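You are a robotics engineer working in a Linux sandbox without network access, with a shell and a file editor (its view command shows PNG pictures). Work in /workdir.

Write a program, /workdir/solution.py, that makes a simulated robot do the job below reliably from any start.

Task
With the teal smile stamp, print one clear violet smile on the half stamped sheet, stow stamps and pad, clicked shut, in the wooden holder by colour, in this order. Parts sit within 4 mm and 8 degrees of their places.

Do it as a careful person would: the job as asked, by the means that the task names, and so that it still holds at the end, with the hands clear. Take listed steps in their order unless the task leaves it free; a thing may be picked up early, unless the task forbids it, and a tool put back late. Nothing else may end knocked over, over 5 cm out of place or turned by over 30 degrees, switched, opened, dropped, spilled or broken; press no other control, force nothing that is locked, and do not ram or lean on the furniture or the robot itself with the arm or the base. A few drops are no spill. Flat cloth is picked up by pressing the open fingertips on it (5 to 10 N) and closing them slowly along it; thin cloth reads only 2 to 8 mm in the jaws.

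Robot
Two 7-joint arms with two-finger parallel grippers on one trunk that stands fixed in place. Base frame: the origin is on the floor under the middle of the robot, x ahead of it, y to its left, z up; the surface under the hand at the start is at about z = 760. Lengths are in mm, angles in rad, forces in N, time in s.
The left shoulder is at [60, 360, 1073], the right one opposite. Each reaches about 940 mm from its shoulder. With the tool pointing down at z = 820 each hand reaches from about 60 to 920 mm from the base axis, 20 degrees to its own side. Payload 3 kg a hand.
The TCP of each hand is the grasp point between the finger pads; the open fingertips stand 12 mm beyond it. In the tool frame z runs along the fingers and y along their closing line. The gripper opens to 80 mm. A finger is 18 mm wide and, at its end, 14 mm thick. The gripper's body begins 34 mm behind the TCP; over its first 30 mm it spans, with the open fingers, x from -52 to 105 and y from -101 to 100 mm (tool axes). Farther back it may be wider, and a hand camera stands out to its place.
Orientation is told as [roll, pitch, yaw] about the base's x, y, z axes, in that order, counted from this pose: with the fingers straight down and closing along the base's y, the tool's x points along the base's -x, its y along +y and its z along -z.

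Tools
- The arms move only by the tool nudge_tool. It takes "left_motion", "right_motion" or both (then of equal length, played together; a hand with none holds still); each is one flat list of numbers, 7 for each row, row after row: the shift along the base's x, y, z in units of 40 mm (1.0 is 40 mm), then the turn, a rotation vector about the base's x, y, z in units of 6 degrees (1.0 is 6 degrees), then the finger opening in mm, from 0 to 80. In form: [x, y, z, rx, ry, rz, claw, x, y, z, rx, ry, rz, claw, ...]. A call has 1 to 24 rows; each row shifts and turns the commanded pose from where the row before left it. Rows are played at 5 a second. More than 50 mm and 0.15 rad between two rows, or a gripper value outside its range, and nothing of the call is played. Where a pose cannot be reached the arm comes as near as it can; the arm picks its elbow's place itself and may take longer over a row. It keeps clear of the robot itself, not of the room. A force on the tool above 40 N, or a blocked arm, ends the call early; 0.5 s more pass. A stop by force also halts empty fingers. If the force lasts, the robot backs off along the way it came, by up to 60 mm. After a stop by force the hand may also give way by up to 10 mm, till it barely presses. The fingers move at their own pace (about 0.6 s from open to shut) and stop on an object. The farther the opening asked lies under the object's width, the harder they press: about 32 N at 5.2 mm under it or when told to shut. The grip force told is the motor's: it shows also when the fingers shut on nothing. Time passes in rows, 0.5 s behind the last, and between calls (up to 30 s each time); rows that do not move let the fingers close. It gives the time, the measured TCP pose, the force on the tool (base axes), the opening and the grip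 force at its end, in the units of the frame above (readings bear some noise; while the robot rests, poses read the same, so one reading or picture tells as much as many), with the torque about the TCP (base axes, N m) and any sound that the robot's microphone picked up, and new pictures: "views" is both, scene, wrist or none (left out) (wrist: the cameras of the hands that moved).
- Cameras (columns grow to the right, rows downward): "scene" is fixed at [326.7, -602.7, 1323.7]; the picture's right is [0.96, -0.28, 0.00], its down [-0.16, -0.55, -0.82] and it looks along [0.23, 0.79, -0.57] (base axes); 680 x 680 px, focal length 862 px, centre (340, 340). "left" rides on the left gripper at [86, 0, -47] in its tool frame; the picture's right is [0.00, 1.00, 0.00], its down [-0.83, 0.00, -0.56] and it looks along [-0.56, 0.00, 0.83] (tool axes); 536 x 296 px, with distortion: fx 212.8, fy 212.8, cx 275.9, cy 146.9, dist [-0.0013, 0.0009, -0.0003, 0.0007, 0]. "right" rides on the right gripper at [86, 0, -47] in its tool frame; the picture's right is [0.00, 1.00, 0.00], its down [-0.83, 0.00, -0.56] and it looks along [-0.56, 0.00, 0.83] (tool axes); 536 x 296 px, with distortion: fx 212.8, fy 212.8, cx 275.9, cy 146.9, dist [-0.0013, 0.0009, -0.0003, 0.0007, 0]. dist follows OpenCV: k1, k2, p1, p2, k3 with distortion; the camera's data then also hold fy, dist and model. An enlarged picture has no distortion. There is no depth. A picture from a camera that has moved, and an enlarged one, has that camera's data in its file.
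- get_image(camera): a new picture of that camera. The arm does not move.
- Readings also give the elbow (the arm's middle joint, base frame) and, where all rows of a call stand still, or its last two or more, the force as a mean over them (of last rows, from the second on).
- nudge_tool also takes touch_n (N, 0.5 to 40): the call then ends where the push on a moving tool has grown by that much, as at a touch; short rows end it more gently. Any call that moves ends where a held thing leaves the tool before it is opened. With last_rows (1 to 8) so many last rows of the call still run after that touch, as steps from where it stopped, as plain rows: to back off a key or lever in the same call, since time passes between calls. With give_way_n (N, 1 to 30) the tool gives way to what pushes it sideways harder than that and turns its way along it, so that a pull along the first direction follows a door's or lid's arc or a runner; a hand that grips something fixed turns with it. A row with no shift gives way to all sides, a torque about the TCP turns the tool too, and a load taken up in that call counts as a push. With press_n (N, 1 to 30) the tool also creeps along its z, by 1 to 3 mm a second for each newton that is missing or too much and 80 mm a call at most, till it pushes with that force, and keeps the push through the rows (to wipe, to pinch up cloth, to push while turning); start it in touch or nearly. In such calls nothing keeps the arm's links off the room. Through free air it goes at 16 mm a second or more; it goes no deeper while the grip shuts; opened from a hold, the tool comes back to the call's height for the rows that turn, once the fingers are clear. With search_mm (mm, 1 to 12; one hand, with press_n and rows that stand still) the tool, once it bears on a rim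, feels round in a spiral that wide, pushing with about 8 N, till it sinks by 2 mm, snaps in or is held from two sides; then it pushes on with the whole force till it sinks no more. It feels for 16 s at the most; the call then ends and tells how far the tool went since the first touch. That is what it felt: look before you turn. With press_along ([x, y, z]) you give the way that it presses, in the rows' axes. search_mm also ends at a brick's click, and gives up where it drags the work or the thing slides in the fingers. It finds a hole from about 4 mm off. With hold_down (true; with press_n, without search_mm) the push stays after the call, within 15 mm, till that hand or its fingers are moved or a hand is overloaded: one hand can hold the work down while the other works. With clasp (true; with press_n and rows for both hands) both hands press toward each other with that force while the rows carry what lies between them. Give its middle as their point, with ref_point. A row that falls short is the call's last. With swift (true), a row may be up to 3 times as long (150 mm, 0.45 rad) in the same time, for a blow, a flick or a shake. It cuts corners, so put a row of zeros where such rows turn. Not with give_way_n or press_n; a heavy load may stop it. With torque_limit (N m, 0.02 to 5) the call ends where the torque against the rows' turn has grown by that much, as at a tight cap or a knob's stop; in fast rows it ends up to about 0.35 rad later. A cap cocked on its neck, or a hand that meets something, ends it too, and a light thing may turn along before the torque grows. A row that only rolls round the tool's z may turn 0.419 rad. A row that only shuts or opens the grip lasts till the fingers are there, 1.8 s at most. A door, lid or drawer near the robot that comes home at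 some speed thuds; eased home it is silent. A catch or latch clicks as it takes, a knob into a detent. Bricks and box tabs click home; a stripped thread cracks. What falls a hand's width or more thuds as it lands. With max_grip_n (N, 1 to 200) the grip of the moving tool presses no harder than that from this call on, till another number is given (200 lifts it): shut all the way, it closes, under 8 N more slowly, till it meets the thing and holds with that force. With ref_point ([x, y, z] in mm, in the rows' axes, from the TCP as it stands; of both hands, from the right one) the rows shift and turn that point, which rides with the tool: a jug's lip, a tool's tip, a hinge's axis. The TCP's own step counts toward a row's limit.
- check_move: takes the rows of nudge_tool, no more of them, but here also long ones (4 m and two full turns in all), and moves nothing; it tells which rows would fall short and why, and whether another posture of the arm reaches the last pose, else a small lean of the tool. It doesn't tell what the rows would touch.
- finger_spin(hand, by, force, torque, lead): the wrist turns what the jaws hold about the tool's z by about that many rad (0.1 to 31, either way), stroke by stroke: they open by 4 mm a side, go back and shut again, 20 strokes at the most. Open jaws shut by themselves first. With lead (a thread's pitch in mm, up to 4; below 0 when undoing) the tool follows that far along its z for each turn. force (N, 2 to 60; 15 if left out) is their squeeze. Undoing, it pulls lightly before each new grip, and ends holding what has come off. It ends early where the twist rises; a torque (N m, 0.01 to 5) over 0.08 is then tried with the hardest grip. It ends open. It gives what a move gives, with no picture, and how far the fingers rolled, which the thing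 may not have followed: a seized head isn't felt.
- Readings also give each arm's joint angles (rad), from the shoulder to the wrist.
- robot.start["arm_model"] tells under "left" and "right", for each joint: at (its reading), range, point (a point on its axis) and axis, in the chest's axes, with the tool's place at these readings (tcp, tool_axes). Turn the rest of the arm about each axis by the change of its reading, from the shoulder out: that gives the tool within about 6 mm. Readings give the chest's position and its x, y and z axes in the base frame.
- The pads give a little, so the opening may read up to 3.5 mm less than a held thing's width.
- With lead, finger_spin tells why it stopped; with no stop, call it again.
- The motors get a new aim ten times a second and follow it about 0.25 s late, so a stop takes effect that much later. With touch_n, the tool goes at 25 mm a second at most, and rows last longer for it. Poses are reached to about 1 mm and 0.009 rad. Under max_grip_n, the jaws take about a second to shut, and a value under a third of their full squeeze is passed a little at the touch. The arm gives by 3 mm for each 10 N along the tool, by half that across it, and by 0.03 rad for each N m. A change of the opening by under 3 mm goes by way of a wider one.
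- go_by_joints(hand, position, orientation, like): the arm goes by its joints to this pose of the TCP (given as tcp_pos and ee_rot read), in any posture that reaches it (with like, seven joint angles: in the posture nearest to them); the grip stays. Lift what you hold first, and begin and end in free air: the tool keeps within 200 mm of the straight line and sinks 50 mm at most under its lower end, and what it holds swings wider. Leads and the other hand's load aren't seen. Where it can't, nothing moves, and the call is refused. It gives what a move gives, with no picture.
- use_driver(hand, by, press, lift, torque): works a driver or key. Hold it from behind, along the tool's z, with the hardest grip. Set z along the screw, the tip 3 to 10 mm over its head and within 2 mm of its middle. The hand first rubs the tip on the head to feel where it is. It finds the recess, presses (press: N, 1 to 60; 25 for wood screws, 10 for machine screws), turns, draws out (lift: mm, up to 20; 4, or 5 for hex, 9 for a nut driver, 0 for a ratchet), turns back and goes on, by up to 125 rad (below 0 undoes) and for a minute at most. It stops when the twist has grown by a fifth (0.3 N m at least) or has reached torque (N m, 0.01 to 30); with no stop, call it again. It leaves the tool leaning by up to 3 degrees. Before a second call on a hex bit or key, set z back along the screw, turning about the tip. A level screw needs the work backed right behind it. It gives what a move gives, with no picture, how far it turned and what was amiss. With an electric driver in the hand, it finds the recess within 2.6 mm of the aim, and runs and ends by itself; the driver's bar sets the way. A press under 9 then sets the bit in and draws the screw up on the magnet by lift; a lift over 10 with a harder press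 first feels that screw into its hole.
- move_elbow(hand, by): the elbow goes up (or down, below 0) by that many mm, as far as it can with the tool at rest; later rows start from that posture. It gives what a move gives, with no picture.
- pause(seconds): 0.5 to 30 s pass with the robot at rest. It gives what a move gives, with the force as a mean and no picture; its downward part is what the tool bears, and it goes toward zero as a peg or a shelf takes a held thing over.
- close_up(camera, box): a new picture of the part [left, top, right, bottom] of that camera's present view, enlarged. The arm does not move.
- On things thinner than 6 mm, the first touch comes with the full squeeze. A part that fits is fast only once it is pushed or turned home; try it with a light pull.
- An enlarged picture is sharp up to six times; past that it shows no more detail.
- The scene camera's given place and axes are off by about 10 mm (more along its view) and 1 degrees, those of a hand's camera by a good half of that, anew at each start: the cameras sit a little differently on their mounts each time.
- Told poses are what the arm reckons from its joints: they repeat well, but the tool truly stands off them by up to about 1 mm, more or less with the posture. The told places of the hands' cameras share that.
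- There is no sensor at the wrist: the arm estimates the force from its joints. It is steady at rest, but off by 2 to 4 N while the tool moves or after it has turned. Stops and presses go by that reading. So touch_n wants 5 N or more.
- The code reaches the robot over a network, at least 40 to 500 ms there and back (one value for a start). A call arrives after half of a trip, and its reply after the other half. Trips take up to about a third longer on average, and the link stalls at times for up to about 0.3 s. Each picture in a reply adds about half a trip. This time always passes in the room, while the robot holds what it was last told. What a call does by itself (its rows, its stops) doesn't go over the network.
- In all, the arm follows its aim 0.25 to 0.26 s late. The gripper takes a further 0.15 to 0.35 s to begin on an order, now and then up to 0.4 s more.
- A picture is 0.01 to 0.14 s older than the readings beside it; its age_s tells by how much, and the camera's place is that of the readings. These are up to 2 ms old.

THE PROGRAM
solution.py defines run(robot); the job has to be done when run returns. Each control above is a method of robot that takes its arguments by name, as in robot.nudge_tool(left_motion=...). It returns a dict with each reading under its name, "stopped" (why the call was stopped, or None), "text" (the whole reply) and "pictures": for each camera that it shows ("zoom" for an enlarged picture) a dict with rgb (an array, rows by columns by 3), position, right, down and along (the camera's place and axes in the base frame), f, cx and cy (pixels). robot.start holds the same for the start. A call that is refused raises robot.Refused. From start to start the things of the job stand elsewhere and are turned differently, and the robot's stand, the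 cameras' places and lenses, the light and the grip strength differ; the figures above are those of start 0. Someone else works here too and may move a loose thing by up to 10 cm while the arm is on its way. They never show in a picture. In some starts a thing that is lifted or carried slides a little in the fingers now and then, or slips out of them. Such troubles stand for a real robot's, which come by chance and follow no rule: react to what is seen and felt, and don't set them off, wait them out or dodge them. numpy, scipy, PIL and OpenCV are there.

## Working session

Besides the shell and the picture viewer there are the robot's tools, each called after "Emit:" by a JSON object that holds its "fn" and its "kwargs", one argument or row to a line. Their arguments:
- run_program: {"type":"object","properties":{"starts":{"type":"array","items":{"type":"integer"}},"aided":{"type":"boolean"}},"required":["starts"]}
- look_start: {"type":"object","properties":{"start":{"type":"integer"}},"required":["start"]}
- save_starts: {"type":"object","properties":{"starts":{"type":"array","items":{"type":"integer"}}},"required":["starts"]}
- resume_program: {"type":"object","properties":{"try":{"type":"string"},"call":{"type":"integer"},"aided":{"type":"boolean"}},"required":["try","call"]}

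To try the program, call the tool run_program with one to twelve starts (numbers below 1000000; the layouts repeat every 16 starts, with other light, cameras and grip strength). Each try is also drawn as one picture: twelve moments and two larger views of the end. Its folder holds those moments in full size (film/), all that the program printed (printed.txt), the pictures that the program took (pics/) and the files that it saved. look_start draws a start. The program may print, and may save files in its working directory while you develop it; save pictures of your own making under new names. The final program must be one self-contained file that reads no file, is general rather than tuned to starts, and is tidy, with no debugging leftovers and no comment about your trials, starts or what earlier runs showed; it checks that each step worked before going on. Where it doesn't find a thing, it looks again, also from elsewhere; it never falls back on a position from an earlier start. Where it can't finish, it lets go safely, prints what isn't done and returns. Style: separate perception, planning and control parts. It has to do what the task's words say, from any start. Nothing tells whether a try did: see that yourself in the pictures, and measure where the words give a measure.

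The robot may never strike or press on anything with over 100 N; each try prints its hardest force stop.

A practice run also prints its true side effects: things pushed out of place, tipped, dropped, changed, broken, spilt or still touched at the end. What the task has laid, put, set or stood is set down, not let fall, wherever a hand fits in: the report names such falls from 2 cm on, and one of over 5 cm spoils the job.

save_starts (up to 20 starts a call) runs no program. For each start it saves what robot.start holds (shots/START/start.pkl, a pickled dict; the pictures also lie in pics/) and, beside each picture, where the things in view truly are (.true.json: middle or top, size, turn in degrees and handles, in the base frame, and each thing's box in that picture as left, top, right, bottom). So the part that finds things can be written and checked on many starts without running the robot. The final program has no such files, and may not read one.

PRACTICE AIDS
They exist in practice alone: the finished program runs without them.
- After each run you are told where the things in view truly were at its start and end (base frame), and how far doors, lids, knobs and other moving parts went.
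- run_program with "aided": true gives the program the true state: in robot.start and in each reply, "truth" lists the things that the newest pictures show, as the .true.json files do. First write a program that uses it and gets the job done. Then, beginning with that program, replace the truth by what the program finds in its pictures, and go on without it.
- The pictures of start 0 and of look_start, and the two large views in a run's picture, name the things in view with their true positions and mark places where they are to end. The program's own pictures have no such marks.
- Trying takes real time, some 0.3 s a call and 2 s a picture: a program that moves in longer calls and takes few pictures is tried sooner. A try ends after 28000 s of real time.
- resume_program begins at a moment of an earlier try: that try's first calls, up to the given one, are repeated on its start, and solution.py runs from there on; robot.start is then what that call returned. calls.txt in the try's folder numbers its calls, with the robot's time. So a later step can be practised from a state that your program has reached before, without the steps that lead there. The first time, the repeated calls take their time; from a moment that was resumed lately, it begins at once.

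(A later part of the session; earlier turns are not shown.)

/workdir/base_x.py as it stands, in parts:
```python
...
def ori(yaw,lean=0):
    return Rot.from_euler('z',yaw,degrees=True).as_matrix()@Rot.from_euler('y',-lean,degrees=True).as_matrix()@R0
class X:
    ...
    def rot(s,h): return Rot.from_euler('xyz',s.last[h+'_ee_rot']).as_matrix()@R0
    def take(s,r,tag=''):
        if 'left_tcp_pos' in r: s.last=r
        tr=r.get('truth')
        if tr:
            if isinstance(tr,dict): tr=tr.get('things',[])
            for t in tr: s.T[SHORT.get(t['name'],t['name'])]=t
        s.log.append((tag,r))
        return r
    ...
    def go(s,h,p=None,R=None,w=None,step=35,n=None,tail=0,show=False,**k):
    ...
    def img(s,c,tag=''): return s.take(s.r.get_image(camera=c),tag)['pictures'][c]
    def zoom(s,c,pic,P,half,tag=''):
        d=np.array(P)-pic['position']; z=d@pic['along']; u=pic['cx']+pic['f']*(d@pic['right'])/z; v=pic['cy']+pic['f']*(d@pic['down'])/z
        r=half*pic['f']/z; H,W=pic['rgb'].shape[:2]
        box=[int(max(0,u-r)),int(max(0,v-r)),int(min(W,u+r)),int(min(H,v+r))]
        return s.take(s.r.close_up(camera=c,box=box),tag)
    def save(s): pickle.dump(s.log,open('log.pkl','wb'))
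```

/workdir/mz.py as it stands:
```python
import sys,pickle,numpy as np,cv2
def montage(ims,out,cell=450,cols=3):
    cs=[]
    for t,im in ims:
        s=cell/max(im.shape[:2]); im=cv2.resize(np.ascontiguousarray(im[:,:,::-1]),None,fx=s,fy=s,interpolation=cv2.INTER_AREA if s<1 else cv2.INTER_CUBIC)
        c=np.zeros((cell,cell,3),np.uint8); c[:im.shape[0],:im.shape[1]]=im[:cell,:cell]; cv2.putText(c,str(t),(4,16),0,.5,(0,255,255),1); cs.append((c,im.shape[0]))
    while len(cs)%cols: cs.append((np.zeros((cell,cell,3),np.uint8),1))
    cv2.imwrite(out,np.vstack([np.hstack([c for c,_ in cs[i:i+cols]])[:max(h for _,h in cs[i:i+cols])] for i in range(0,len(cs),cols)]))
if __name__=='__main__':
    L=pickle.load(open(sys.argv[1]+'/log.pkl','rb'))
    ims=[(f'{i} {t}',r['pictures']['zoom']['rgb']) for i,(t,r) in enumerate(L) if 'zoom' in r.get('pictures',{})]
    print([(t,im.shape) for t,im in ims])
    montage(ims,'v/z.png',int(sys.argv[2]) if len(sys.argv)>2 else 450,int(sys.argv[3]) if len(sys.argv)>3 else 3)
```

View /workdir/v/z.png

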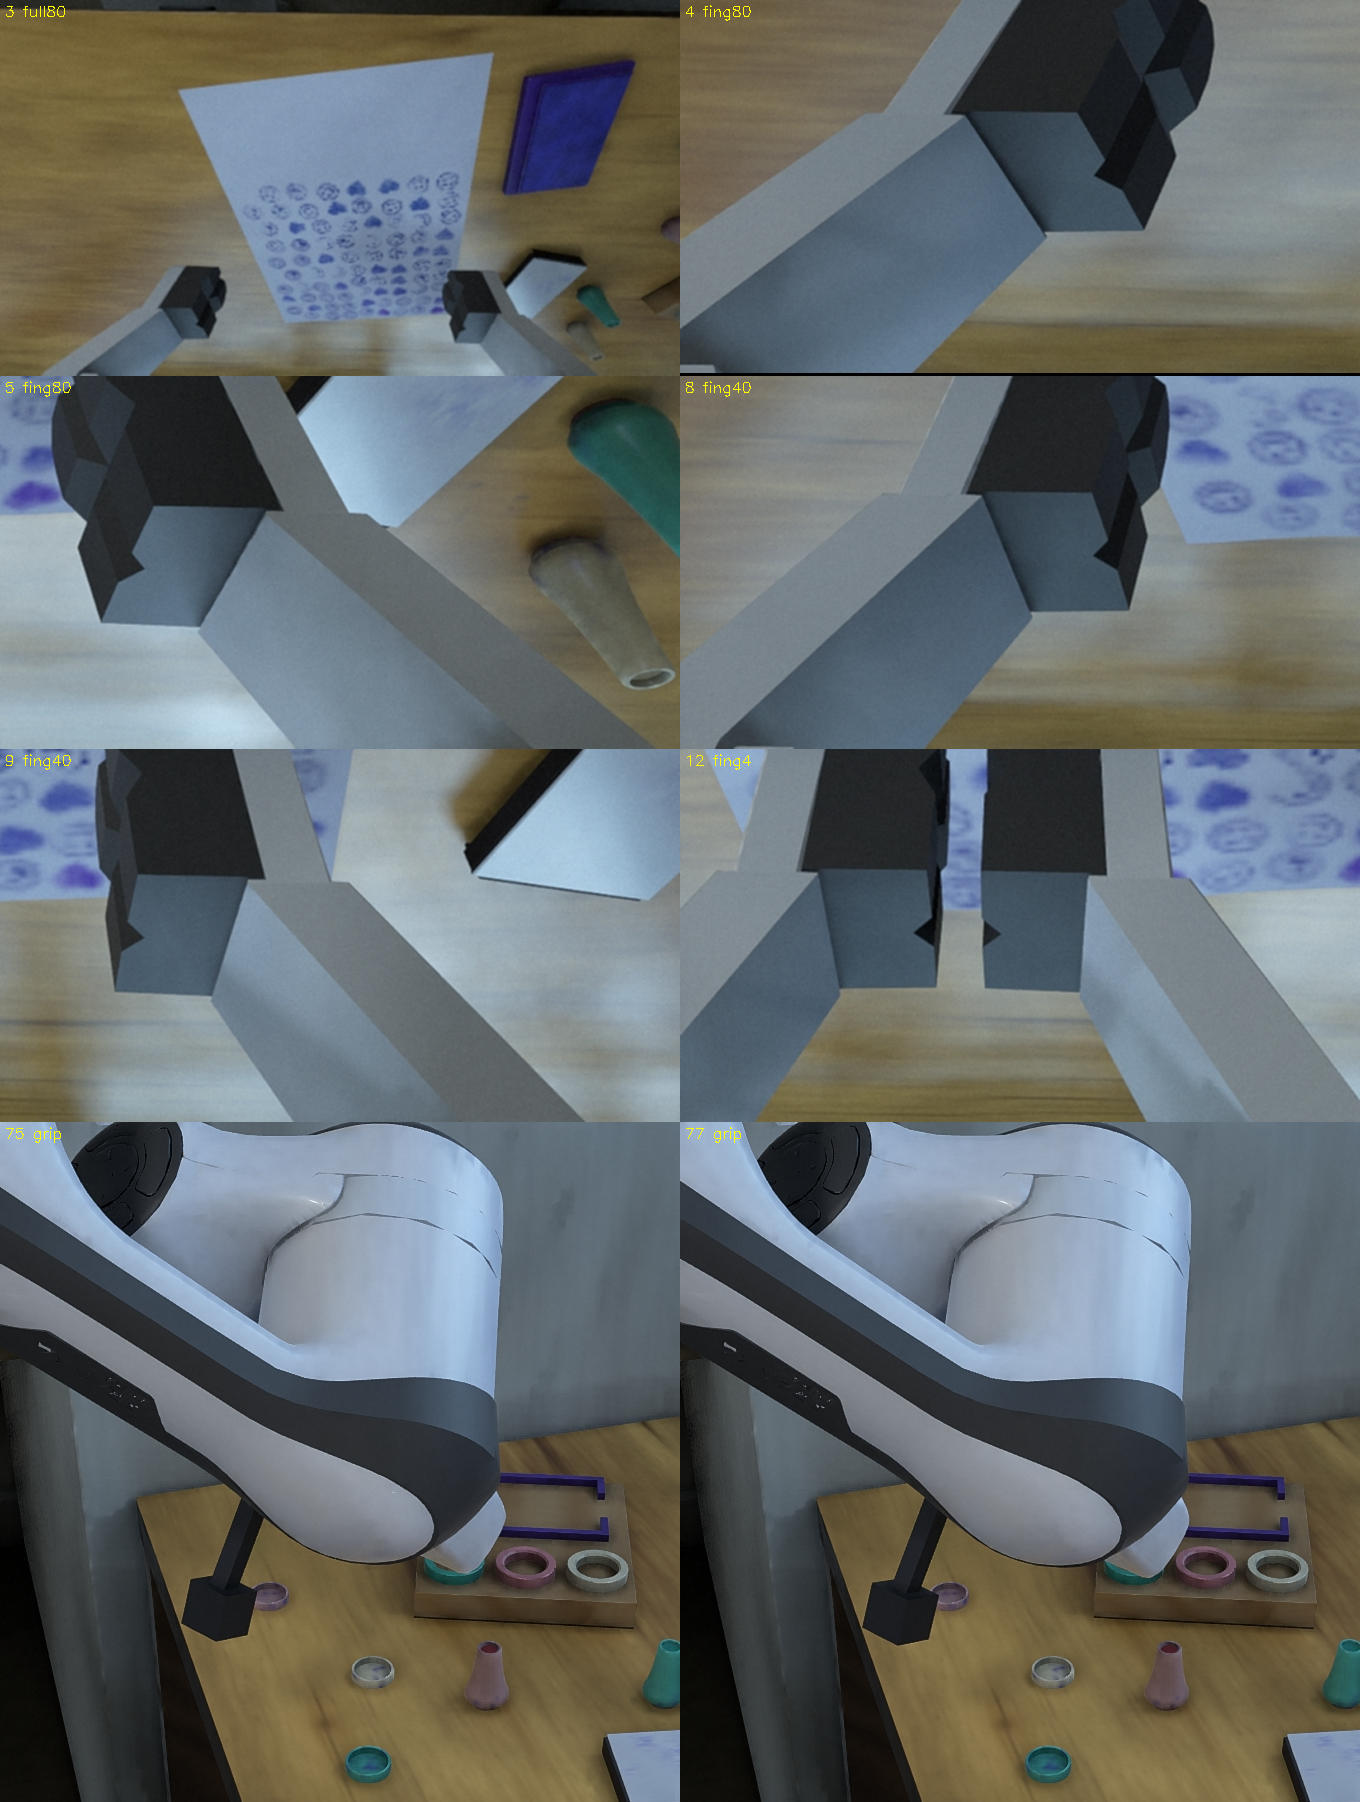

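```bash
cd /workdir; python3 - <<'E'
import pickle
L=pickle.load(open('runs/008_start0/log.pkl','rb'))
for i,(t,r) in enumerate(L):
    if 'right_tcp_pos' in r and i>12:
        ex=[l for l in r['text'].split('\n') if not l.startswith(('t:','left_','right_','chest','right joints'))]
        print(i,r['right_tcp_pos'],r['right_joint angles'],r['right_elbow'],ex if i in(52,54,68,72,74) else len(ex))
E
```

```text
13 [632.9, -230.5, 849.5] [0.192, 0.445, 0.031, 2.082, -0.023, 0.614, 0.237] [265.8, -317.0, 1323.0] 0
15 [622.3, -210.1, 849.9] [0.03, 0.445, 0.229, 2.098, -0.164, 0.618, -0.674] [267.9, -334.9, 1324.2] 0
17 [584.6, -185.1, 836.3] [0.185, 0.414, 0.183, 2.19, -0.763, 0.627, -1.096] [254.9, -307.9, 1329.9] 0
19 [559.1, -220.8, 836.2] [0.019, 0.33, 0.15, 2.405, -1.148, 0.178, -1.698] [238.9, -343.9, 1345.0] 0
21 [610.5, -154.3, 813.6] [0.435, 0.702, 0.099, 1.751, -0.716, 1.203, -0.609] [298.9, -240.1, 1261.0] 0
23 [621.6, -249.7, 849.2] [0.344, 0.417, -0.147, 2.14, 0.11, 0.592, 1.166] [255.0, -303.0, 1329.0] 0
25 [609.9, -294.2, 826.2] [-0.038, 0.456, 0.065, 2.15, 0.82, 0.7, 0.904] [273.0, -362.9, 1320.9] 0
27 [680.1, -230.4, 819.4] [0.099, 0.997, 0.115, 1.148, 0.016, 1.602, 0.188] [367.1, -319.9, 1175.9] 0
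29 [565.5, -230.1, 885.8] [0.328, 0.183, -0.124, 2.52, -0.442, 0.11, 0.642] [194.0, -325.0, 1369.0] 0
31 [569.6, -229.8, 984.4] [0.188, 0.044, 0.061, 2.253, 0.003, 0.845, 0.25] [153.0, -337.1, 1384.9] 0
33 [718.7, -46.8, 845.0] [0.374, 0.833, 0.091, 1.41, -0.084, 0.902, 0.483] [326.1, -247.0, 1225.0] 0
35 [699.2, -6.5, 839.5] [0.358, 0.942, 0.264, 1.225, -0.38, 1.14, -0.682] [336.1, -233.9, 1194.1] 0
37 [549.1, -129.7, 872.4] [0.248, 0.332, 0.148, 2.574, -0.12, -0.363, -0.031] [231.0, -304.1, 1345.0] 0
39 [665.9, -199.5, 886.4] [-0.951, 1.04, 1.189, 2.018, -0.74, 0.627, -0.852] [290.1, -549.8, 1206.2] 0
41 [546.3, -91.6, 845.8] [-0.248, 0.522, 0.735, 2.173, -0.585, 0.649, 0.901] [278.0, -358.0, 1316.9] 0
43 [526.2, -51.2, 839.9] [-0.251, 0.695, 0.909, 2.032, -0.829, 0.972, -0.236] [310.2, -357.0, 1283.1] 0
45 [375.8, -174.4, 872.4] [-1.396, 0.379, 1.646, 2.791, -2.478, 0.264, 2.059] [160.1, -455.0, 1369.0] 0
47 [493.1, -244.4, 886.7] [-0.675, 0.564, 0.731, 2.079, -2.854, -0.571, 1.464] [266.9, -455.0, 1306.9] 0
49 [558.4, -169.5, 877.5] [-0.066, 0.585, 0.309, 1.806, -2.833, -0.576, 2.079] [300.8, -351.0, 1292.8] 1
51 [560.2, -165.5, 876.1] [-0.054, 0.59, 0.305, 1.799, -2.836, -0.571, 2.077] [301.8, -348.1, 1292.1] 1
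53 [561.9, -58.6, 887.2] [0.473, 0.414, -0.089, 2.053, -2.173, -0.126, 2.089] [242.9, -274.0, 1329.0] 0
55 [678.5, -128.6, 901.0] [-0.826, 1.152, 1.25, 1.906, -0.906, 0.702, -0.667] [320.9, -527.0, 1177.8] 0
57 [549.6, 14.7, 833.6] [-0.148, 0.792, 0.86, 1.909, -0.813, 0.834, 1.154] [328.9, -337.1, 1256.1] 0
59 [527.0, 58.2, 827.5] [-0.051, 0.974, 0.981, 1.717, -0.972, 1.185, -0.089] [349.8, -305.9, 1213.0] 0
61 [391.6, -58.2, 863.1] [-0.618, 0.365, 1.201, 2.59, -2.206, 0.37, 2.072] [218.9, -378.9, 1357.0] 0
63 [495.3, -119.5, 876.0] [-0.023, 0.503, 0.246, 2.054, -2.361, -0.538, 1.264] [283.1, -344.8, 1312.0] 0
65 [538.8, -34.9, 888.4] [0.408, 0.599, 0.028, 1.705, -2.625, -0.578, 2.082] [285.0, -260.0, 1287.1] 1
67 [540.2, -32.3, 888.4] [0.421, 0.6, 0.021, 1.7, -2.63, -0.572, 2.087] [284.9, -258.2, 1287.1] 1
69 [613.6, 19.4, 887.6] [0.243, 0.841, 0.269, 1.351, -2.702, -0.569, 2.011] [335.0, -268.8, 1225.0] 0
71 [534.5, 86.9, 887.5] [1.461, 0.878, -1.045, 1.831, -1.581, -0.574, 2.07] [159.8, -100.0, 1243.0] 1
73 [532.3, 74.7, 889.6] [1.466, 0.848, -1.052, 1.878, -1.571, -0.567, 2.046] [159.0, -105.2, 1250.9] 1
74 [531.2, 71.1, 890.7] [1.475, 0.848, -1.063, 1.878, -1.597, -0.569, 2.073] [157.2, -105.1, 1252.0] ['right hand out of reach, approached as far as the arm can: row 1 (row 1: joint 6, 7 at its end (1 is at the shoulder); short by 19.0 mm and 0.122 rad)']
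76 [530.3, 66.3, 890.6] [1.47, 0.845, -1.063, 1.883, -1.609, -0.583, 2.068] [158.0, -106.0, 1253.1] 1
```

```bash
cd /workdir; python3 - <<'E'
import sys,pickle
from mz import montage
L=pickle.load(open('runs/008_start0/log.pkl','rb'))
montage([(f'{i} {t}',list(r['pictures'].values())[0]['rgb']) for i,(t,r) in enumerate(L) if i in(34,36,38,40,42,44,46,48,54,56,58,60,62,70,72)],'v/z.png',536,3)
E
```

```text
(no output)
```

View /workdir/v/z.png

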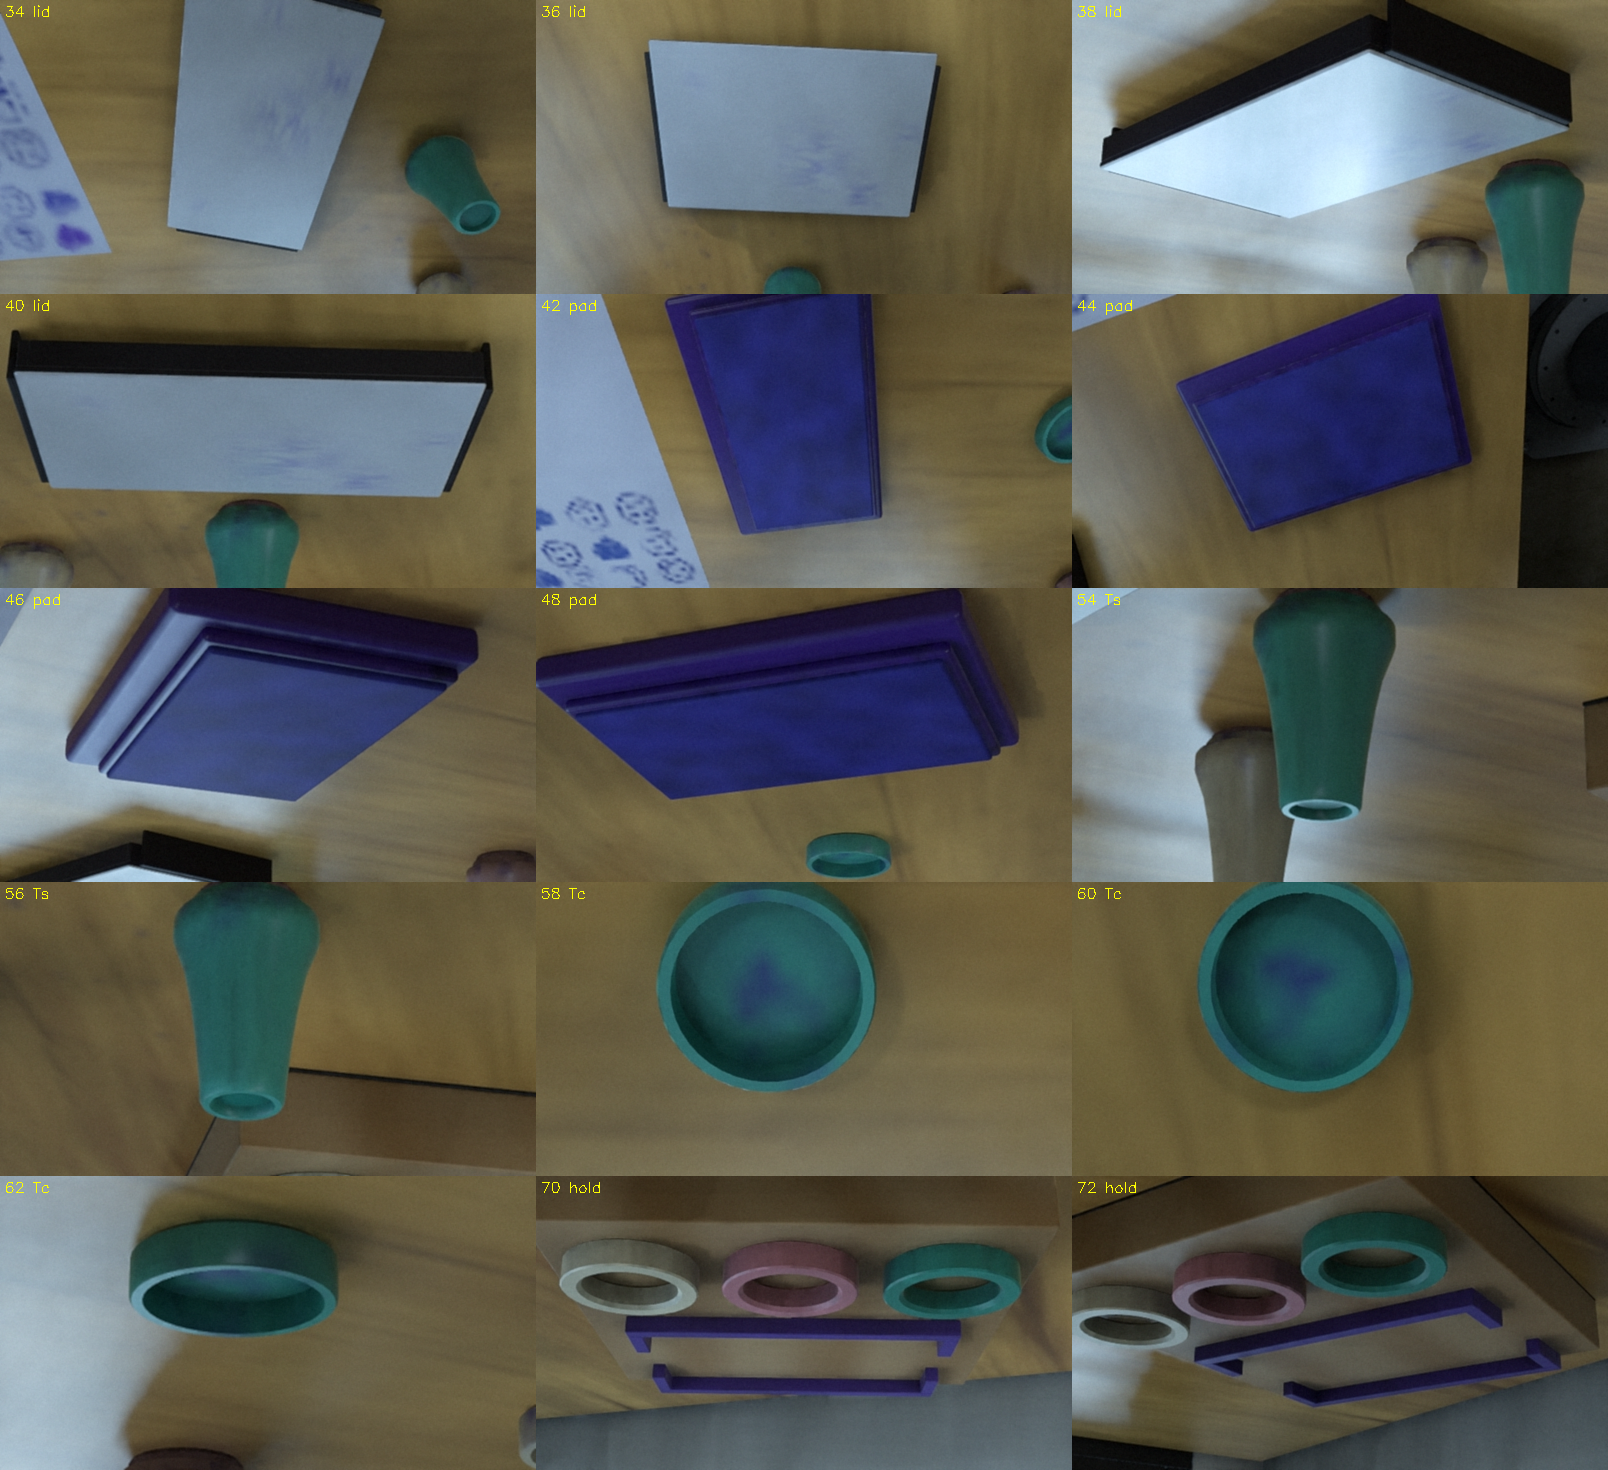

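```bash
cd /workdir; cat > kin_t.py <<'E'
import pickle,numpy as np
from scipy.spatial.transform import Rotation as Rot
R0=np.diag([-1.,1,-1])
L=pickle.load(open('runs/008_start0/log.pkl','rb'))
M=L[0][1]['arm_model']['right']; chest=np.array([0,0,1073.])
pt=np.array(M['point'])+chest; ax=np.array(M['axis']); ax/=np.linalg.norm(ax,axis=1)[:,None]; at=np.array(M['at']); rng=np.array(M['range'])
def fk(q):
    R=np.eye(3); t=np.zeros(3); P=[];A=[]
    for i in range(7):
        P.append(R@pt[i]+t);A.append(R@ax[i])
        Ri=Rot.from_rotvec(ax[i]*(q[i]-at[i])).as_matrix()
        t=t+R@(pt[i]-Ri@pt[i]); R=R@Ri
    return R@(np.array(M['tcp'])+chest)+t,R@np.array(M['tool_axes']).T,np.array(P),np.array(A)
S=[r for t,r in L if 'right_tcp_pos' in r]
def pose(r): return np.array(r['right_tcp_pos']),Rot.from_euler('xyz',r['right_ee_rot']).as_matrix()@R0
for a,b in list(zip(S,S[1:]))[7:24]:
    q=np.array(a['right_joint angles']); p0,Ra=pose(a); p1,Rb=pose(b); e0=np.linalg.norm(fk(q)[0]-p0)
    rv=Rot.from_matrix(Rb@Ra.T).as_rotvec()
    for s in np.linspace(0,1,30):
        for k in range(2):
            p,R,P,A=fk(q); J=np.vstack([np.cross(A,p-P).T/1000,A.T])
            e=np.r_[(p0+s*(p1-p0)-p)/1000,Rot.from_matrix(Rot.from_rotvec(rv*s).as_matrix()@Ra@R.T).as_rotvec()]
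            q=q+np.linalg.pinv(J)@e
    print(round(e0,1),np.round(q-b['right_joint angles'],2),b['right_joint angles'])
E
python3 kin_t.py
cat base_x.py > solution.py; cat >> solution.py <<'E'
def run(robot):
    x=X(robot)
    try: run2(robot,x)
    finally: x.save()
def run2(robot,x):
    h='right'
    sc=robot.start['pictures']['scene']
    mounts={}
    for g in('left','right'):
        p0=robot.start['pictures'][g]; Rt=x.rot(g); mounts[g]=(p0,Rt.T@(p0['position']-x.p[g]),{k:Rt.T@p0[k] for k in('right','down','along')})
    def cam(h):
        p0,off,ax=mounts[h]
        R=x.rot(h); d=dict(p0); d['position']=np.array(x.last[h+'_tcp_pos'])+R@off
        for k in ax: d[k]=R@ax[k]
        return d
    def view(tag,P,yaw,lean,dist,ang,half):
        R=ori(yaw,lean); a=np.radians(ang); d=R@np.array([-np.sin(a),0,np.cos(a)])
        x.go(h,np.array(P)-d*dist-R@mounts[h][1],R,tail=3); x.zoom(h,cam(h),P,half,tag)
    def fingers(h,ws=(80,)):
        for w in ws:
            x.go(h,w=w,tail=2)
            for s in(-1,1):
                x.zoom(h,cam(h),x.p[h]+x.R[h]@[0,s*(w/2+12),0],24,f'fing {h} {w}')
    sh=np.array(x.T['sheet']['centre']); wall=sh[1]+585; front=sh[0]-183
    x.go('left',[250,400,1050],tail=1); x.img('scene','parkL')
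    P=sh+[-15,10,0]; P[2]=760
    for i,(yaw,lean,dist,ang) in enumerate(((0,0,150,25),(-70,-15,150,25),(0,-20,150,25),(0,10,260,25),(60,0,150,25),(90,-40,150,25),(120,-10,150,25),(170,-15,150,25))):
        view('sheet',P,yaw,lean,dist,ang,50)
        if i==0: fingers(h,(30,80))
    x.go(h,[front+220,wall-310,1070],ori(180,-20),tail=2)
    x.img(h,'survey'); fingers(h)
    for b in([30,0,290,143],[250,0,510,143],[30,120,290,263],[250,120,510,263]): x.take(robot.close_up(camera=h,box=b),'tile')
    x.img('scene','survey')
    x.go(h,[front+150,wall-310,900],ori(90,0),tail=2); x.zoom('scene',sc,x.p[h]+[0,0,80],160,'grip')
    x.go(h,[front+150,wall-310,900],ori(0,0),tail=2); x.zoom('scene',sc,x.p[h]+[0,0,80],160,'grip')
    x.go(h,[350,-560,1000],ori(0,0))
    x.go('left',[front-50,wall-250,1000],ori(0,0))
    x.go('left',[front+220,wall-280,880],ori(0,0),tail=2); x.img('scene','left'); fingers('left')
    x.go('left',[front+220,wall-280,880],ori(-90,0),tail=2); x.img('scene','left')
E
```

```text
0.3 [ 0.  0. -0. -0. -0. -0.  0.] [0.019, 0.33, 0.15, 2.405, -1.148, 0.178, -1.698]
0.5 [-0.  0.  0.  0.  0. -0.  0.] [0.435, 0.702, 0.099, 1.751, -0.716, 1.203, -0.609]
0.3 [-0. -0.  0. -0.  0. -0.  0.] [0.344, 0.417, -0.147, 2.14, 0.11, 0.592, 1.166]
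0.8 [-0.  0. -0.  0.  0.  0. -0.] [-0.038, 0.456, 0.065, 2.15, 0.82, 0.7, 0.904]
0.9 [ 0.  0.  0. -0.  0.  0.  0.] [0.099, 0.997, 0.115, 1.148, 0.016, 1.602, 0.188]
0.4 [ 0.  0. -0. -0.  0. -0. -0.] [0.328, 0.183, -0.124, 2.52, -0.442, 0.11, 0.642]
0.5 [ 0.02  0.   -0.02  0.    0.   -0.   -0.  ] [0.188, 0.044, 0.061, 2.253, 0.003, 0.845, 0.25]
0.4 [ 0. -0. -0.  0.  0. -0. -0.] [0.374, 0.833, 0.091, 1.41, -0.084, 0.902, 0.483]
0.6 [-0.    0.    0.    0.   -0.01 -0.    0.  ] [0.358, 0.942, 0.264, 1.225, -0.38, 1.14, -0.682]
1.3 [-0.01 -0.    0.02  0.    0.01 -0.   -0.01] [0.248, 0.332, 0.148, 2.574, -0.12, -0.363, -0.031]
0.4 [ 0.01 -0.02 -0.01  0.    0.03 -0.01 -0.02] [-0.951, 1.04, 1.189, 2.018, -0.74, 0.627, -0.852]
1.0 [-0.01  0.01  0.01 -0.   -0.01  0.    0.01] [-0.248, 0.522, 0.735, 2.173, -0.585, 0.649, 0.901]
0.3 [ 0. -0. -0.  0.  0. -0. -0.] [-0.251, 0.695, 0.909, 2.032, -0.829, 0.972, -0.236]
0.5 [-0.11 -0.24  0.27 -0.07 -0.37 -0.12  0.62] [-1.396, 0.379, 1.646, 2.791, -2.478, 0.264, 2.059]
0.5 [-0.09  0.05  0.14 -0.01 -0.18  0.01  0.17] [-0.675, 0.564, 0.731, 2.079, -2.854, -0.571, 1.464]
1.1 [-0.03  0.01  0.05 -0.   -0.06  0.    0.05] [-0.066, 0.585, 0.309, 1.806, -2.833, -0.576, 2.079]
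0.3 [-0. -0.  0.  0. -0.  0.  0.] [-0.054, 0.59, 0.305, 1.799, -2.836, -0.571, 2.077]
```

Emit:
{"fn": "run_program", "kwargs": {
  "starts": [8,12,2],
  "aided": true
}}

```text
start 8: the program ran to its end; ended at 63 s after 47 calls; force stops 0; side effects: none; picture: runs/009_start8/film.png
truly, at the start (base frame, mm): teal smile stamp middle [771.0, 66.0, 780.0], turned -151.0 degrees; half stamped sheet middle [623.0, -191.0, 760.0], its own corners [[463.0, -105.0, 760.0], [489.0, -314.0, 760.0], [784.0, -277.0, 760.0], [758.0, -69.0, 761.0]], 100% lying open; wooden stamp holder middle [677.0, 186.0, 774.0], turned -92.0 degrees; violet ink pad middle [573.0, 3.0, 766.0], turned -96.0 degrees; cover of the teal stamp middle [513.0, 88.0, 763.0], turned -110.0 degrees; cover of the pink stamp middle [490.0, 243.0, 763.0], turned -123.0 degrees; cover of the cream stamp middle [510.0, 160.0, 763.0], turned -11.0 degrees; lid of the violet ink pad middle [754.0, -6.0, 766.0], turned -81.0 degrees; pink wink stamp middle [638.0, 68.0, 780.0], turned -4.0 degrees; cream heart stamp middle [859.0, 185.0, 780.0], turned 56.0 degrees
truly, at the end (base frame, mm): teal smile stamp middle [771.0, 66.0, 780.0], turned -151.0 degrees; half stamped sheet middle [623.0, -191.0, 760.0], its own corners [[463.0, -105.0, 760.0], [489.0, -314.0, 760.0], [784.0, -277.0, 760.0], [758.0, -69.0, 761.0]], 100% lying open; wooden stamp holder middle [677.0, 186.0, 774.0], turned -92.0 degrees; violet ink pad middle [573.0, 3.0, 766.0], turned -96.0 degrees; cover of the teal stamp middle [513.0, 88.0, 763.0], turned -110.0 degrees; cover of the pink stamp middle [490.0, 243.0, 763.0], turned -123.0 degrees; cover of the cream stamp middle [510.0, 160.0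, 763.0], turned -11.0 degrees; lid of the violet ink pad middle [754.0, -6.0, 766.0], turned -81.0 degrees; pink wink stamp middle [638.0, 68.0, 780.0], turned -4.0 degrees; cream heart stamp middle [859.0, 185.0, 780.0], turned 56.0 degrees; lid of the red ink pad middle [540.0, -730.0, 770.0], turned -86.0 degrees; red ink pad middle [540.0, -728.0, 766.0], turned -86.0 degrees; lid of the green ink pad middle [535.0, -850.0, 770.0], turned -93.0 degrees; green ink pad middle [535.0, -848.0, 766.0], turned -93.0 degrees
left t 2.2 aim [ 250.  400. 1050.] at [250.0, 399.5, 1050.4] [0.0, -0.002, 0.0] F [0.0, 0.9, -0.6] w 79.9 0.1  {}
right t 5.4 aim [ 630.8 -180.9  849.3] at [631.3, -180.1, 849.6] [0.0, 0.0, 0.0] F [-0.1, 0.8, -1.0] w 79.9 0.0  {}
right t 7.3 aim [ 630.8 -180.9  849.3] at [631.4, -181.0, 849.7] [0.0, 0.0, 0.0] F [0.4, 0.3, -0.6] w 30.5 0.0  {}
right t 9.7 aim [ 630.8 -180.9  849.3] at [631.4, -180.9, 849.7] [0.0, 0.0, 0.0] F [0.5, 0.4, -0.7] w 79.7 0.0  {}
right t 13.5 aim [ 623.5 -223.4  840.4] at [623.8, -222.1, 840.3] [-0.004, 0.26, -1.222] F [3.1, -1.1, -0.6] w 79.7 0.0  {}
right t 17.0 aim [ 660.  -180.9  836.2] at [659.9, -180.3, 836.2] [0.002, 0.347, -0.002] F [1.8, 0.0, -1.3] w 79.7 0.0  {}
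right t 19.5 aim [ 551.9 -180.9  942.1] at [551.9, -180.2, 942.2] [-0.002, -0.175, -0.002] F [-1.1, -0.3, -0.8] w 79.7 0.0  {}
right t 23.0 aim [ 619.3 -161.2  849.3] at [619.8, -160.7, 849.3] [0.007, 0.002, 1.046] F [-0.7, 2.6, -1.5] w 79.7 0.1  {}
right t 25.9 aim [ 607.9 -106.1  813.8] at [608.5, -105.4, 813.9] [0.005, 0.698, 1.574] F [-2.5, 3.2, -1.2] w 79.7 0.0  {}
right t 28.7 aim [ 588.9 -148.2  844. ] at [589.5, -147.2, 844.3] [0.0, 0.176, 2.093] F [-1.6, 1.3, -2.5] w 79.7 0.1  {}
right t 31.7 aim [ 563.5 -173.3  840.4] at [563.7, -172.6, 840.7] [0.0, 0.262, 2.966] F [-1.1, 2.0, -2.1] w 79.7 0.1  {}
right t 35.3 aim [ 660.   84. 1070.] at [660.6, 84.6, 1070.1] [0.002, 0.351, 3.138] F [-2.3, 1.7, -1.3] w 79.7 0.0  {}
right t 36.8 aim [ 660.   84. 1070.] at [660.6, 84.7, 1070.2] [0.002, 0.351, 3.138] F [-2.4, 2.2, -1.3] w 79.7 0.1  {}
right t 42.4 aim [590.  84. 900.] at [590.9, 84.8, 899.8] [0.004, 0.0, 1.569] F [-1.1, 1.6, -2.7] w 79.7 0.1  {}
right t 46.3 aim [590.  84. 900.] at [591.1, 84.6, 899.7] [0.005, 0.002, 0.002] F [1.6, 1.3, 0.5] w 79.7 0.1  {}
right t 51.4 aim [ 350. -560. 1000.] at [349.9, -559.4, 999.5] [0.007, 0.002, 0.003] F [1.3, 0.8, -0.8] w 79.7 0.1  {}
left t 54.1 aim [ 390.  144. 1000.] at [390.0, 143.6, 999.9] [0.002, 0.002, 0.0] F [-0.5, 1.2, 0.2] w 79.9 0.0  {}
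left t 56.9 aim [660. 114. 880.] at [659.9, 114.7, 879.5] [0.0, 0.0, 0.0] F [-0.1, 1.0, 0.0] w 79.9 0.1  {}
left t 58.7 aim [660. 114. 880.] at [659.8, 114.7, 879.7] [0.0, 0.0, 0.0] F [-0.2, 1.1, 0.1] w 79.9 0.1  {}
left t 62.9 aim [660. 114. 880.] at [660.1, 114.2, 880.0] [-0.002, 0.0, -1.571] F [0.2, -1.2, 2.9] w 79.9 0.1  {}

start 12: the program ran to its end; ended at 62 s after 47 calls; force stops 0; side effects: none; picture: runs/009_start12/film.png
truly, at the start (base frame, mm): teal smile stamp middle [732.0, 208.0, 780.0], turned 91.0 degrees; half stamped sheet middle [623.0, -91.0, 760.0], its own corners [[463.0, -5.0, 760.0], [489.0, -214.0, 760.0], [784.0, -177.0, 760.0], [758.0, 31.0, 761.0]], 100% lying open; wooden stamp holder middle [710.0, 343.0, 774.0], turned -148.0 degrees; violet ink pad middle [553.0, 96.0, 766.0], turned -98.0 degrees; cover of the teal stamp middle [528.0, 169.0, 763.0], turned -170.0 degrees; cover of the pink stamp middle [497.0, 273.0, 763.0], turned -142.0 degrees; cover of the cream stamp middle [552.0, 271.0, 763.0], turned 29.0 degrees; lid of the violet ink pad middle [723.0, 112.0, 766.0], turned -89.0 degrees; pink wink stamp middle [625.0, 195.0, 780.0], turned -13.0 degrees; cream heart stamp middle [880.0, 224.0, 780.0], turned 102.0 degrees
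truly, at the end (base frame, mm): teal smile stamp middle [732.0, 208.0, 780.0], turned 91.0 degrees; half stamped sheet middle [623.0, -91.0, 760.0], its own corners [[463.0, -5.0, 760.0], [489.0, -214.0, 760.0], [784.0, -177.0, 760.0], [758.0, 31.0, 761.0]], 100% lying open; wooden stamp holder middle [710.0, 343.0, 774.0], turned -148.0 degrees; violet ink pad middle [553.0, 96.0, 766.0], turned -98.0 degrees; cover of the teal stamp middle [528.0, 169.0, 763.0], turned -170.0 degrees; cover of the pink stamp middle [497.0, 273.0, 763.0], turned -142.0 degrees; cover of the cream stamp middle [552.0, 271.0, 763.0], turned 29.0 degrees; lid of the violet ink pad middle [723.0, 112.0, 766.0], turned -89.0 degrees; pink wink stamp middle [625.0, 195.0, 780.0], turned -13.0 degrees; cream heart stamp middle [880.0, 224.0, 780.0], turned 102.0 degrees; lid of the red ink pad middle [540.0, -630.0, 770.0], turned -86.0 degrees; red ink pad middle [540.0, -628.0, 766.0], turned -86.0 degrees; lid of the green ink pad middle [535.0, -750.0, 770.0], turned -93.0 degrees; green ink pad middle [535.0, -748.0, 766.0], turned -93.0 degrees; well done stamp middle [510.0, -860.0, 794.0], turned -76.0 degrees; yellow star stamp middle [708.0, -665.0, 786.0], turned -90.0 degrees
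left t 1.9 aim [ 250.  400. 1050.] at [249.8, 400.4, 1049.5] [-0.002, -0.003, 0.0] F [-0.1, 0.8, 1.5] w 80.0 0.2  {}
right t 5.0 aim [630.7 -81.3 849.2] at [631.4, -81.5, 848.8] [0.0, 0.0, 0.002] F [-1.7, 0.7, -0.1] w 80.0 0.0  {}
right t 7.2 aim [630.7 -81.3 849.2] at [631.4, -81.5, 848.9] [0.0, 0.0, 0.002] F [-1.6, 0.6, -0.1] w 30.4 0.0  {}
right t 9.6 aim [630.7 -81.3 849.2] at [631.4, -81.5, 848.9] [0.0, 0.0, 0.002] F [-1.5, 0.5, 0.0] w 79.8 0.2  {}
right t 13.3 aim [ 623.1 -123.4  840.3] at [623.0, -123.6, 839.7] [-0.002, 0.262, -1.223] F [-2.4, 2.3, 0.1] w 79.8 0.0  {}
right t 16.8 aim [659.9 -81.3 836.1] at [660.7, -81.6, 835.9] [0.0, 0.351, 0.0] F [-1.0, 0.7, -0.1] w 79.8 0.1  {}
right t 19.2 aim [551.8 -81.3 941.9] at [551.8, -81.3, 941.8] [0.005, -0.171, 0.0] F [-1.3, -0.2, -2.0] w 79.8 0.0  {}
right t 22.5 aim [619.6 -61.5 849.2] at [619.2, -61.8, 848.6] [0.002, 0.002, 1.045] F [1.5, -1.4, -1.0] w 79.8 0.1  {}
right t 25.4 aim [608.3  -6.2 813.8] at [608.3, -5.9, 813.7] [-0.005, 0.7, 1.566] F [1.7, -1.6, -1.9] w 79.8 0.0  {}
right t 28.1 aim [589.3 -48.1 843.9] at [589.5, -48.1, 844.1] [-0.002, 0.181, 2.096] F [0.6, -1.4, -1.5] w 79.8 0.1  {}
right t 31.0 aim [563.7 -72.9 840.3] at [563.0, -73.0, 839.7] [0.002, 0.267, 2.969] F [2.5, -2.1, -2.1] w 79.8 0.0  {}
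right t 34.5 aim [ 660.  184. 1070.] at [660.6, 184.3, 1069.3] [0.002, 0.349, -3.14] F [2.4, -2.6, -2.1] w 79.8 0.1  {}
right t 36.0 aim [ 660.  184. 1070.] at [660.3, 184.5, 1069.5] [0.0, 0.349, -3.14] F [2.5, -2.4, -1.6] w 79.8 0.0  {}
right t 41.3 aim [590. 184. 900.] at [589.8, 184.5, 900.0] [0.004, 0.003, 1.575] F [2.1, -2.8, -1.6] w 79.8 0.0  {}
right t 45.2 aim [590. 184. 900.] at [590.2, 184.6, 899.8] [0.001, -0.002, 0.0] F [-0.4, 0.0, 0.0] w 79.8 0.0  {}
right t 50.7 aim [ 350. -560. 1000.] at [350.0, -558.2, 999.0] [0.003, -0.004, 0.002] F [-1.1, 0.4, -1.0] w 79.8 0.1  {}
left t 52.7 aim [ 390.  244. 1000.] at [389.4, 243.5, 1000.4] [0.002, 0.0, -0.002] F [-1.4, 0.5, 1.5] w 80.0 0.1  {}
left t 55.6 aim [660. 214. 880.] at [659.7, 214.7, 880.6] [-0.002, -0.002, 0.0] F [-1.2, 0.2, 0.5] w 80.0 0.0  {}
left t 57.1 aim [660. 214. 880.] at [659.7, 214.7, 880.8] [-0.002, -0.002, 0.0] F [-1.2, -0.1, 0.5] w 80.0 0.0  {}
left t 61.2 aim [660. 214. 880.] at [659.9, 214.3, 880.6] [0.002, 0.0, -1.565] F [1.2, 1.9, 0.4] w 80.0 0.0  {}

start 2: the program ran to its end; ended at 62 s after 47 calls; force stops 0; side effects: none; picture: runs/009_start2/film.png
truly, at the start (base frame, mm): teal smile stamp middle [741.0, 19.0, 780.0], turned -98.0 degrees; half stamped sheet middle [673.0, -241.0, 760.0], its own corners [[513.0, -155.0, 760.0], [539.0, -364.0, 760.0], [834.0, -327.0, 760.0], [808.0, -119.0, 761.0]], 100% lying open; wooden stamp holder middle [685.0, 187.0, 774.0], turned -92.0 degrees; violet ink pad middle [645.0, -65.0, 766.0], turned -15.0 degrees; cover of the teal stamp middle [623.0, 36.0, 763.0], turned 74.0 degrees; cover of the pink stamp middle [572.0, 256.0, 763.0], turned 98.0 degrees; cover of the cream stamp middle [558.0, 96.0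, 763.0], turned -116.0 degrees; lid of the violet ink pad middle [798.0, -73.0, 766.0], turned -83.0 degrees; pink wink stamp middle [685.0, 38.0, 780.0], turned 44.0 degrees; cream heart stamp middle [874.0, 192.0, 780.0], turned 7.0 degrees
truly, at the end (base frame, mm): teal smile stamp middle [741.0, 19.0, 780.0], turned -98.0 degrees; half stamped sheet middle [673.0, -241.0, 760.0], its own corners [[513.0, -155.0, 760.0], [539.0, -364.0, 760.0], [834.0, -327.0, 760.0], [808.0, -119.0, 761.0]], 100% lying open; wooden stamp holder middle [685.0, 187.0, 774.0], turned -92.0 degrees; violet ink pad middle [645.0, -65.0, 766.0], turned -15.0 degrees; cover of the teal stamp middle [623.0, 36.0, 763.0], turned 74.0 degrees; cover of the pink stamp middle [572.0, 256.0, 763.0], turned 98.0 degrees; cover of the cream stamp middle [558.0, 96.0, 763.0], turned -116.0 degrees; lid of the violet ink pad middle [798.0, -73.0, 766.0], turned -83.0 degrees; pink wink stamp middle [685.0, 38.0, 780.0], turned 44.0 degrees; cream heart stamp middle [874.0, 192.0, 780.0], turned 7.0 degrees; lid of the red ink pad middle [590.0, -780.0, 770.0], turned -86.0 degrees; red ink pad middle [590.0, -778.0, 766.0], turned -86.0 degrees
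left t 2.4 aim [ 250.  400. 1050.] at [249.6, 400.3, 1049.5] [-0.004, 0.0, 0.0] F [1.1, 1.1, -0.9] w 80.0 0.1  {}
right t 5.5 aim [ 679.8 -230.7  849.4] at [679.8, -230.7, 849.2] [0.0, 0.0, 0.0] F [1.8, 1.0, 1.6] w 80.0 0.0  {}
right t 7.7 aim [ 679.8 -230.7  849.4] at [679.7, -230.7, 849.3] [0.0, 0.0, 0.0] F [1.4, 0.7, 1.2] w 30.1 0.0  {}
right t 10.1 aim [ 679.8 -230.7  849.4] at [679.7, -230.7, 849.3] [0.0, 0.0, 0.0] F [0.8, 0.4, 1.1] w 80.0 0.2  {}
right t 13.8 aim [ 673.4 -272.4  840.8] at [674.4, -273.0, 839.9] [-0.002, 0.267, -1.224] F [2.6, 3.0, 1.0] w 80.0 0.1  {}
right t 17.2 aim [ 709.1 -230.7  836.6] at [710.5, -230.4, 835.8] [0.0, 0.349, 0.0] F [0.7, -1.5, -0.2] w 80.0 0.0  {}
right t 19.6 aim [ 600.9 -230.7  942. ] at [602.0, -230.7, 941.9] [0.003, -0.173, -0.004] F [1.0, 0.2, 1.5] w 80.0 0.1  {}
right t 22.9 aim [ 668.6 -212.   849.4] at [669.6, -211.3, 849.2] [0.002, -0.002, 1.047] F [-1.6, -1.4, 0.0] w 80.0 0.1  {}
right t 25.7 aim [ 657.7 -156.8  814.5] at [658.3, -156.1, 814.2] [-0.002, 0.698, 1.569] F [-1.1, -2.6, -0.9] w 80.0 0.2  {}
right t 28.3 aim [ 639.2 -199.1  844.3] at [640.4, -199.1, 844.5] [0.0, 0.183, 2.094] F [-2.1, -2.2, -0.6] w 80.0 0.1  {}
right t 31.1 aim [ 614.4 -223.6  840.8] at [615.2, -223.4, 840.6] [0.005, 0.264, 2.967] F [-3.5, -1.5, -0.8] w 80.0 0.1  {}
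right t 34.6 aim [ 710.   34. 1070.] at [711.1, 34.2, 1069.2] [0.005, 0.347, 3.14] F [-3.1, -3.4, -1.0] w 80.0 0.0  {}
right t 36.0 aim [ 710.   34. 1070.] at [711.1, 34.0, 1069.3] [0.005, 0.347, 3.14] F [-2.9, -3.0, -0.5] w 80.0 0.0  {}
right t 41.0 aim [640.  34. 900.] at [640.9, 34.1, 899.1] [0.002, -0.002, 1.573] F [-1.7, -1.8, -0.9] w 80.0 0.0  {}
right t 44.9 aim [640.  34. 900.] at [640.8, 34.2, 899.2] [0.0, -0.002, -0.002] F [0.5, -1.1, 0.0] w 80.0 0.1  {}
right t 50.5 aim [ 350. -560. 1000.] at [351.6, -560.3, 999.1] [0.0, -0.002, -0.002] F [0.2, -0.5, -0.4] w 80.0 0.1  {}
left t 53.3 aim [ 440.   94. 1000.] at [440.0, 93.5, 1000.6] [0.002, 0.004, 0.002] F [0.0, 1.2, 0.2] w 80.0 0.1  {}
left t 56.2 aim [710.  64. 880.] at [710.0, 65.0, 880.5] [0.0, 0.002, 0.0] F [0.6, 0.7, -0.1] w 80.0 0.2  {}
left t 57.6 aim [710.  64. 880.] at [710.0, 64.9, 880.7] [0.0, 0.0, 0.0] F [0.6, 0.1, -0.1] w 80.0 0.1  {}
left t 61.6 aim [710.  64. 880.] at [710.3, 64.5, 880.6] [0.002, 0.005, -1.571] F [1.6, -0.2, 0.7] w 80.0 0.1  {}
```

```bash
cd /workdir; mkdir -p src; cat > armt.py <<'E'
import pickle,numpy as np,cv2,sys
from scipy.spatial.transform import Rotation as Rot
from mz import montage
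R0=np.diag([-1.,1,-1])
ims=[]
for run,tags in(('runs/009_start8',('left','parkL')),('runs/009_start2',('left','grip')),('runs/009_start12',('left',))):
    L=pickle.load(open(run+'/log.pkl','rb'))
    for t,r in L:
        if t in tags: ims.append((run[-2:]+t,list(r['pictures'].values())[0]['rgb']))
montage(ims,'v/z.png',500,3)
E
python3 armt.py
```

```text
(no output)
```

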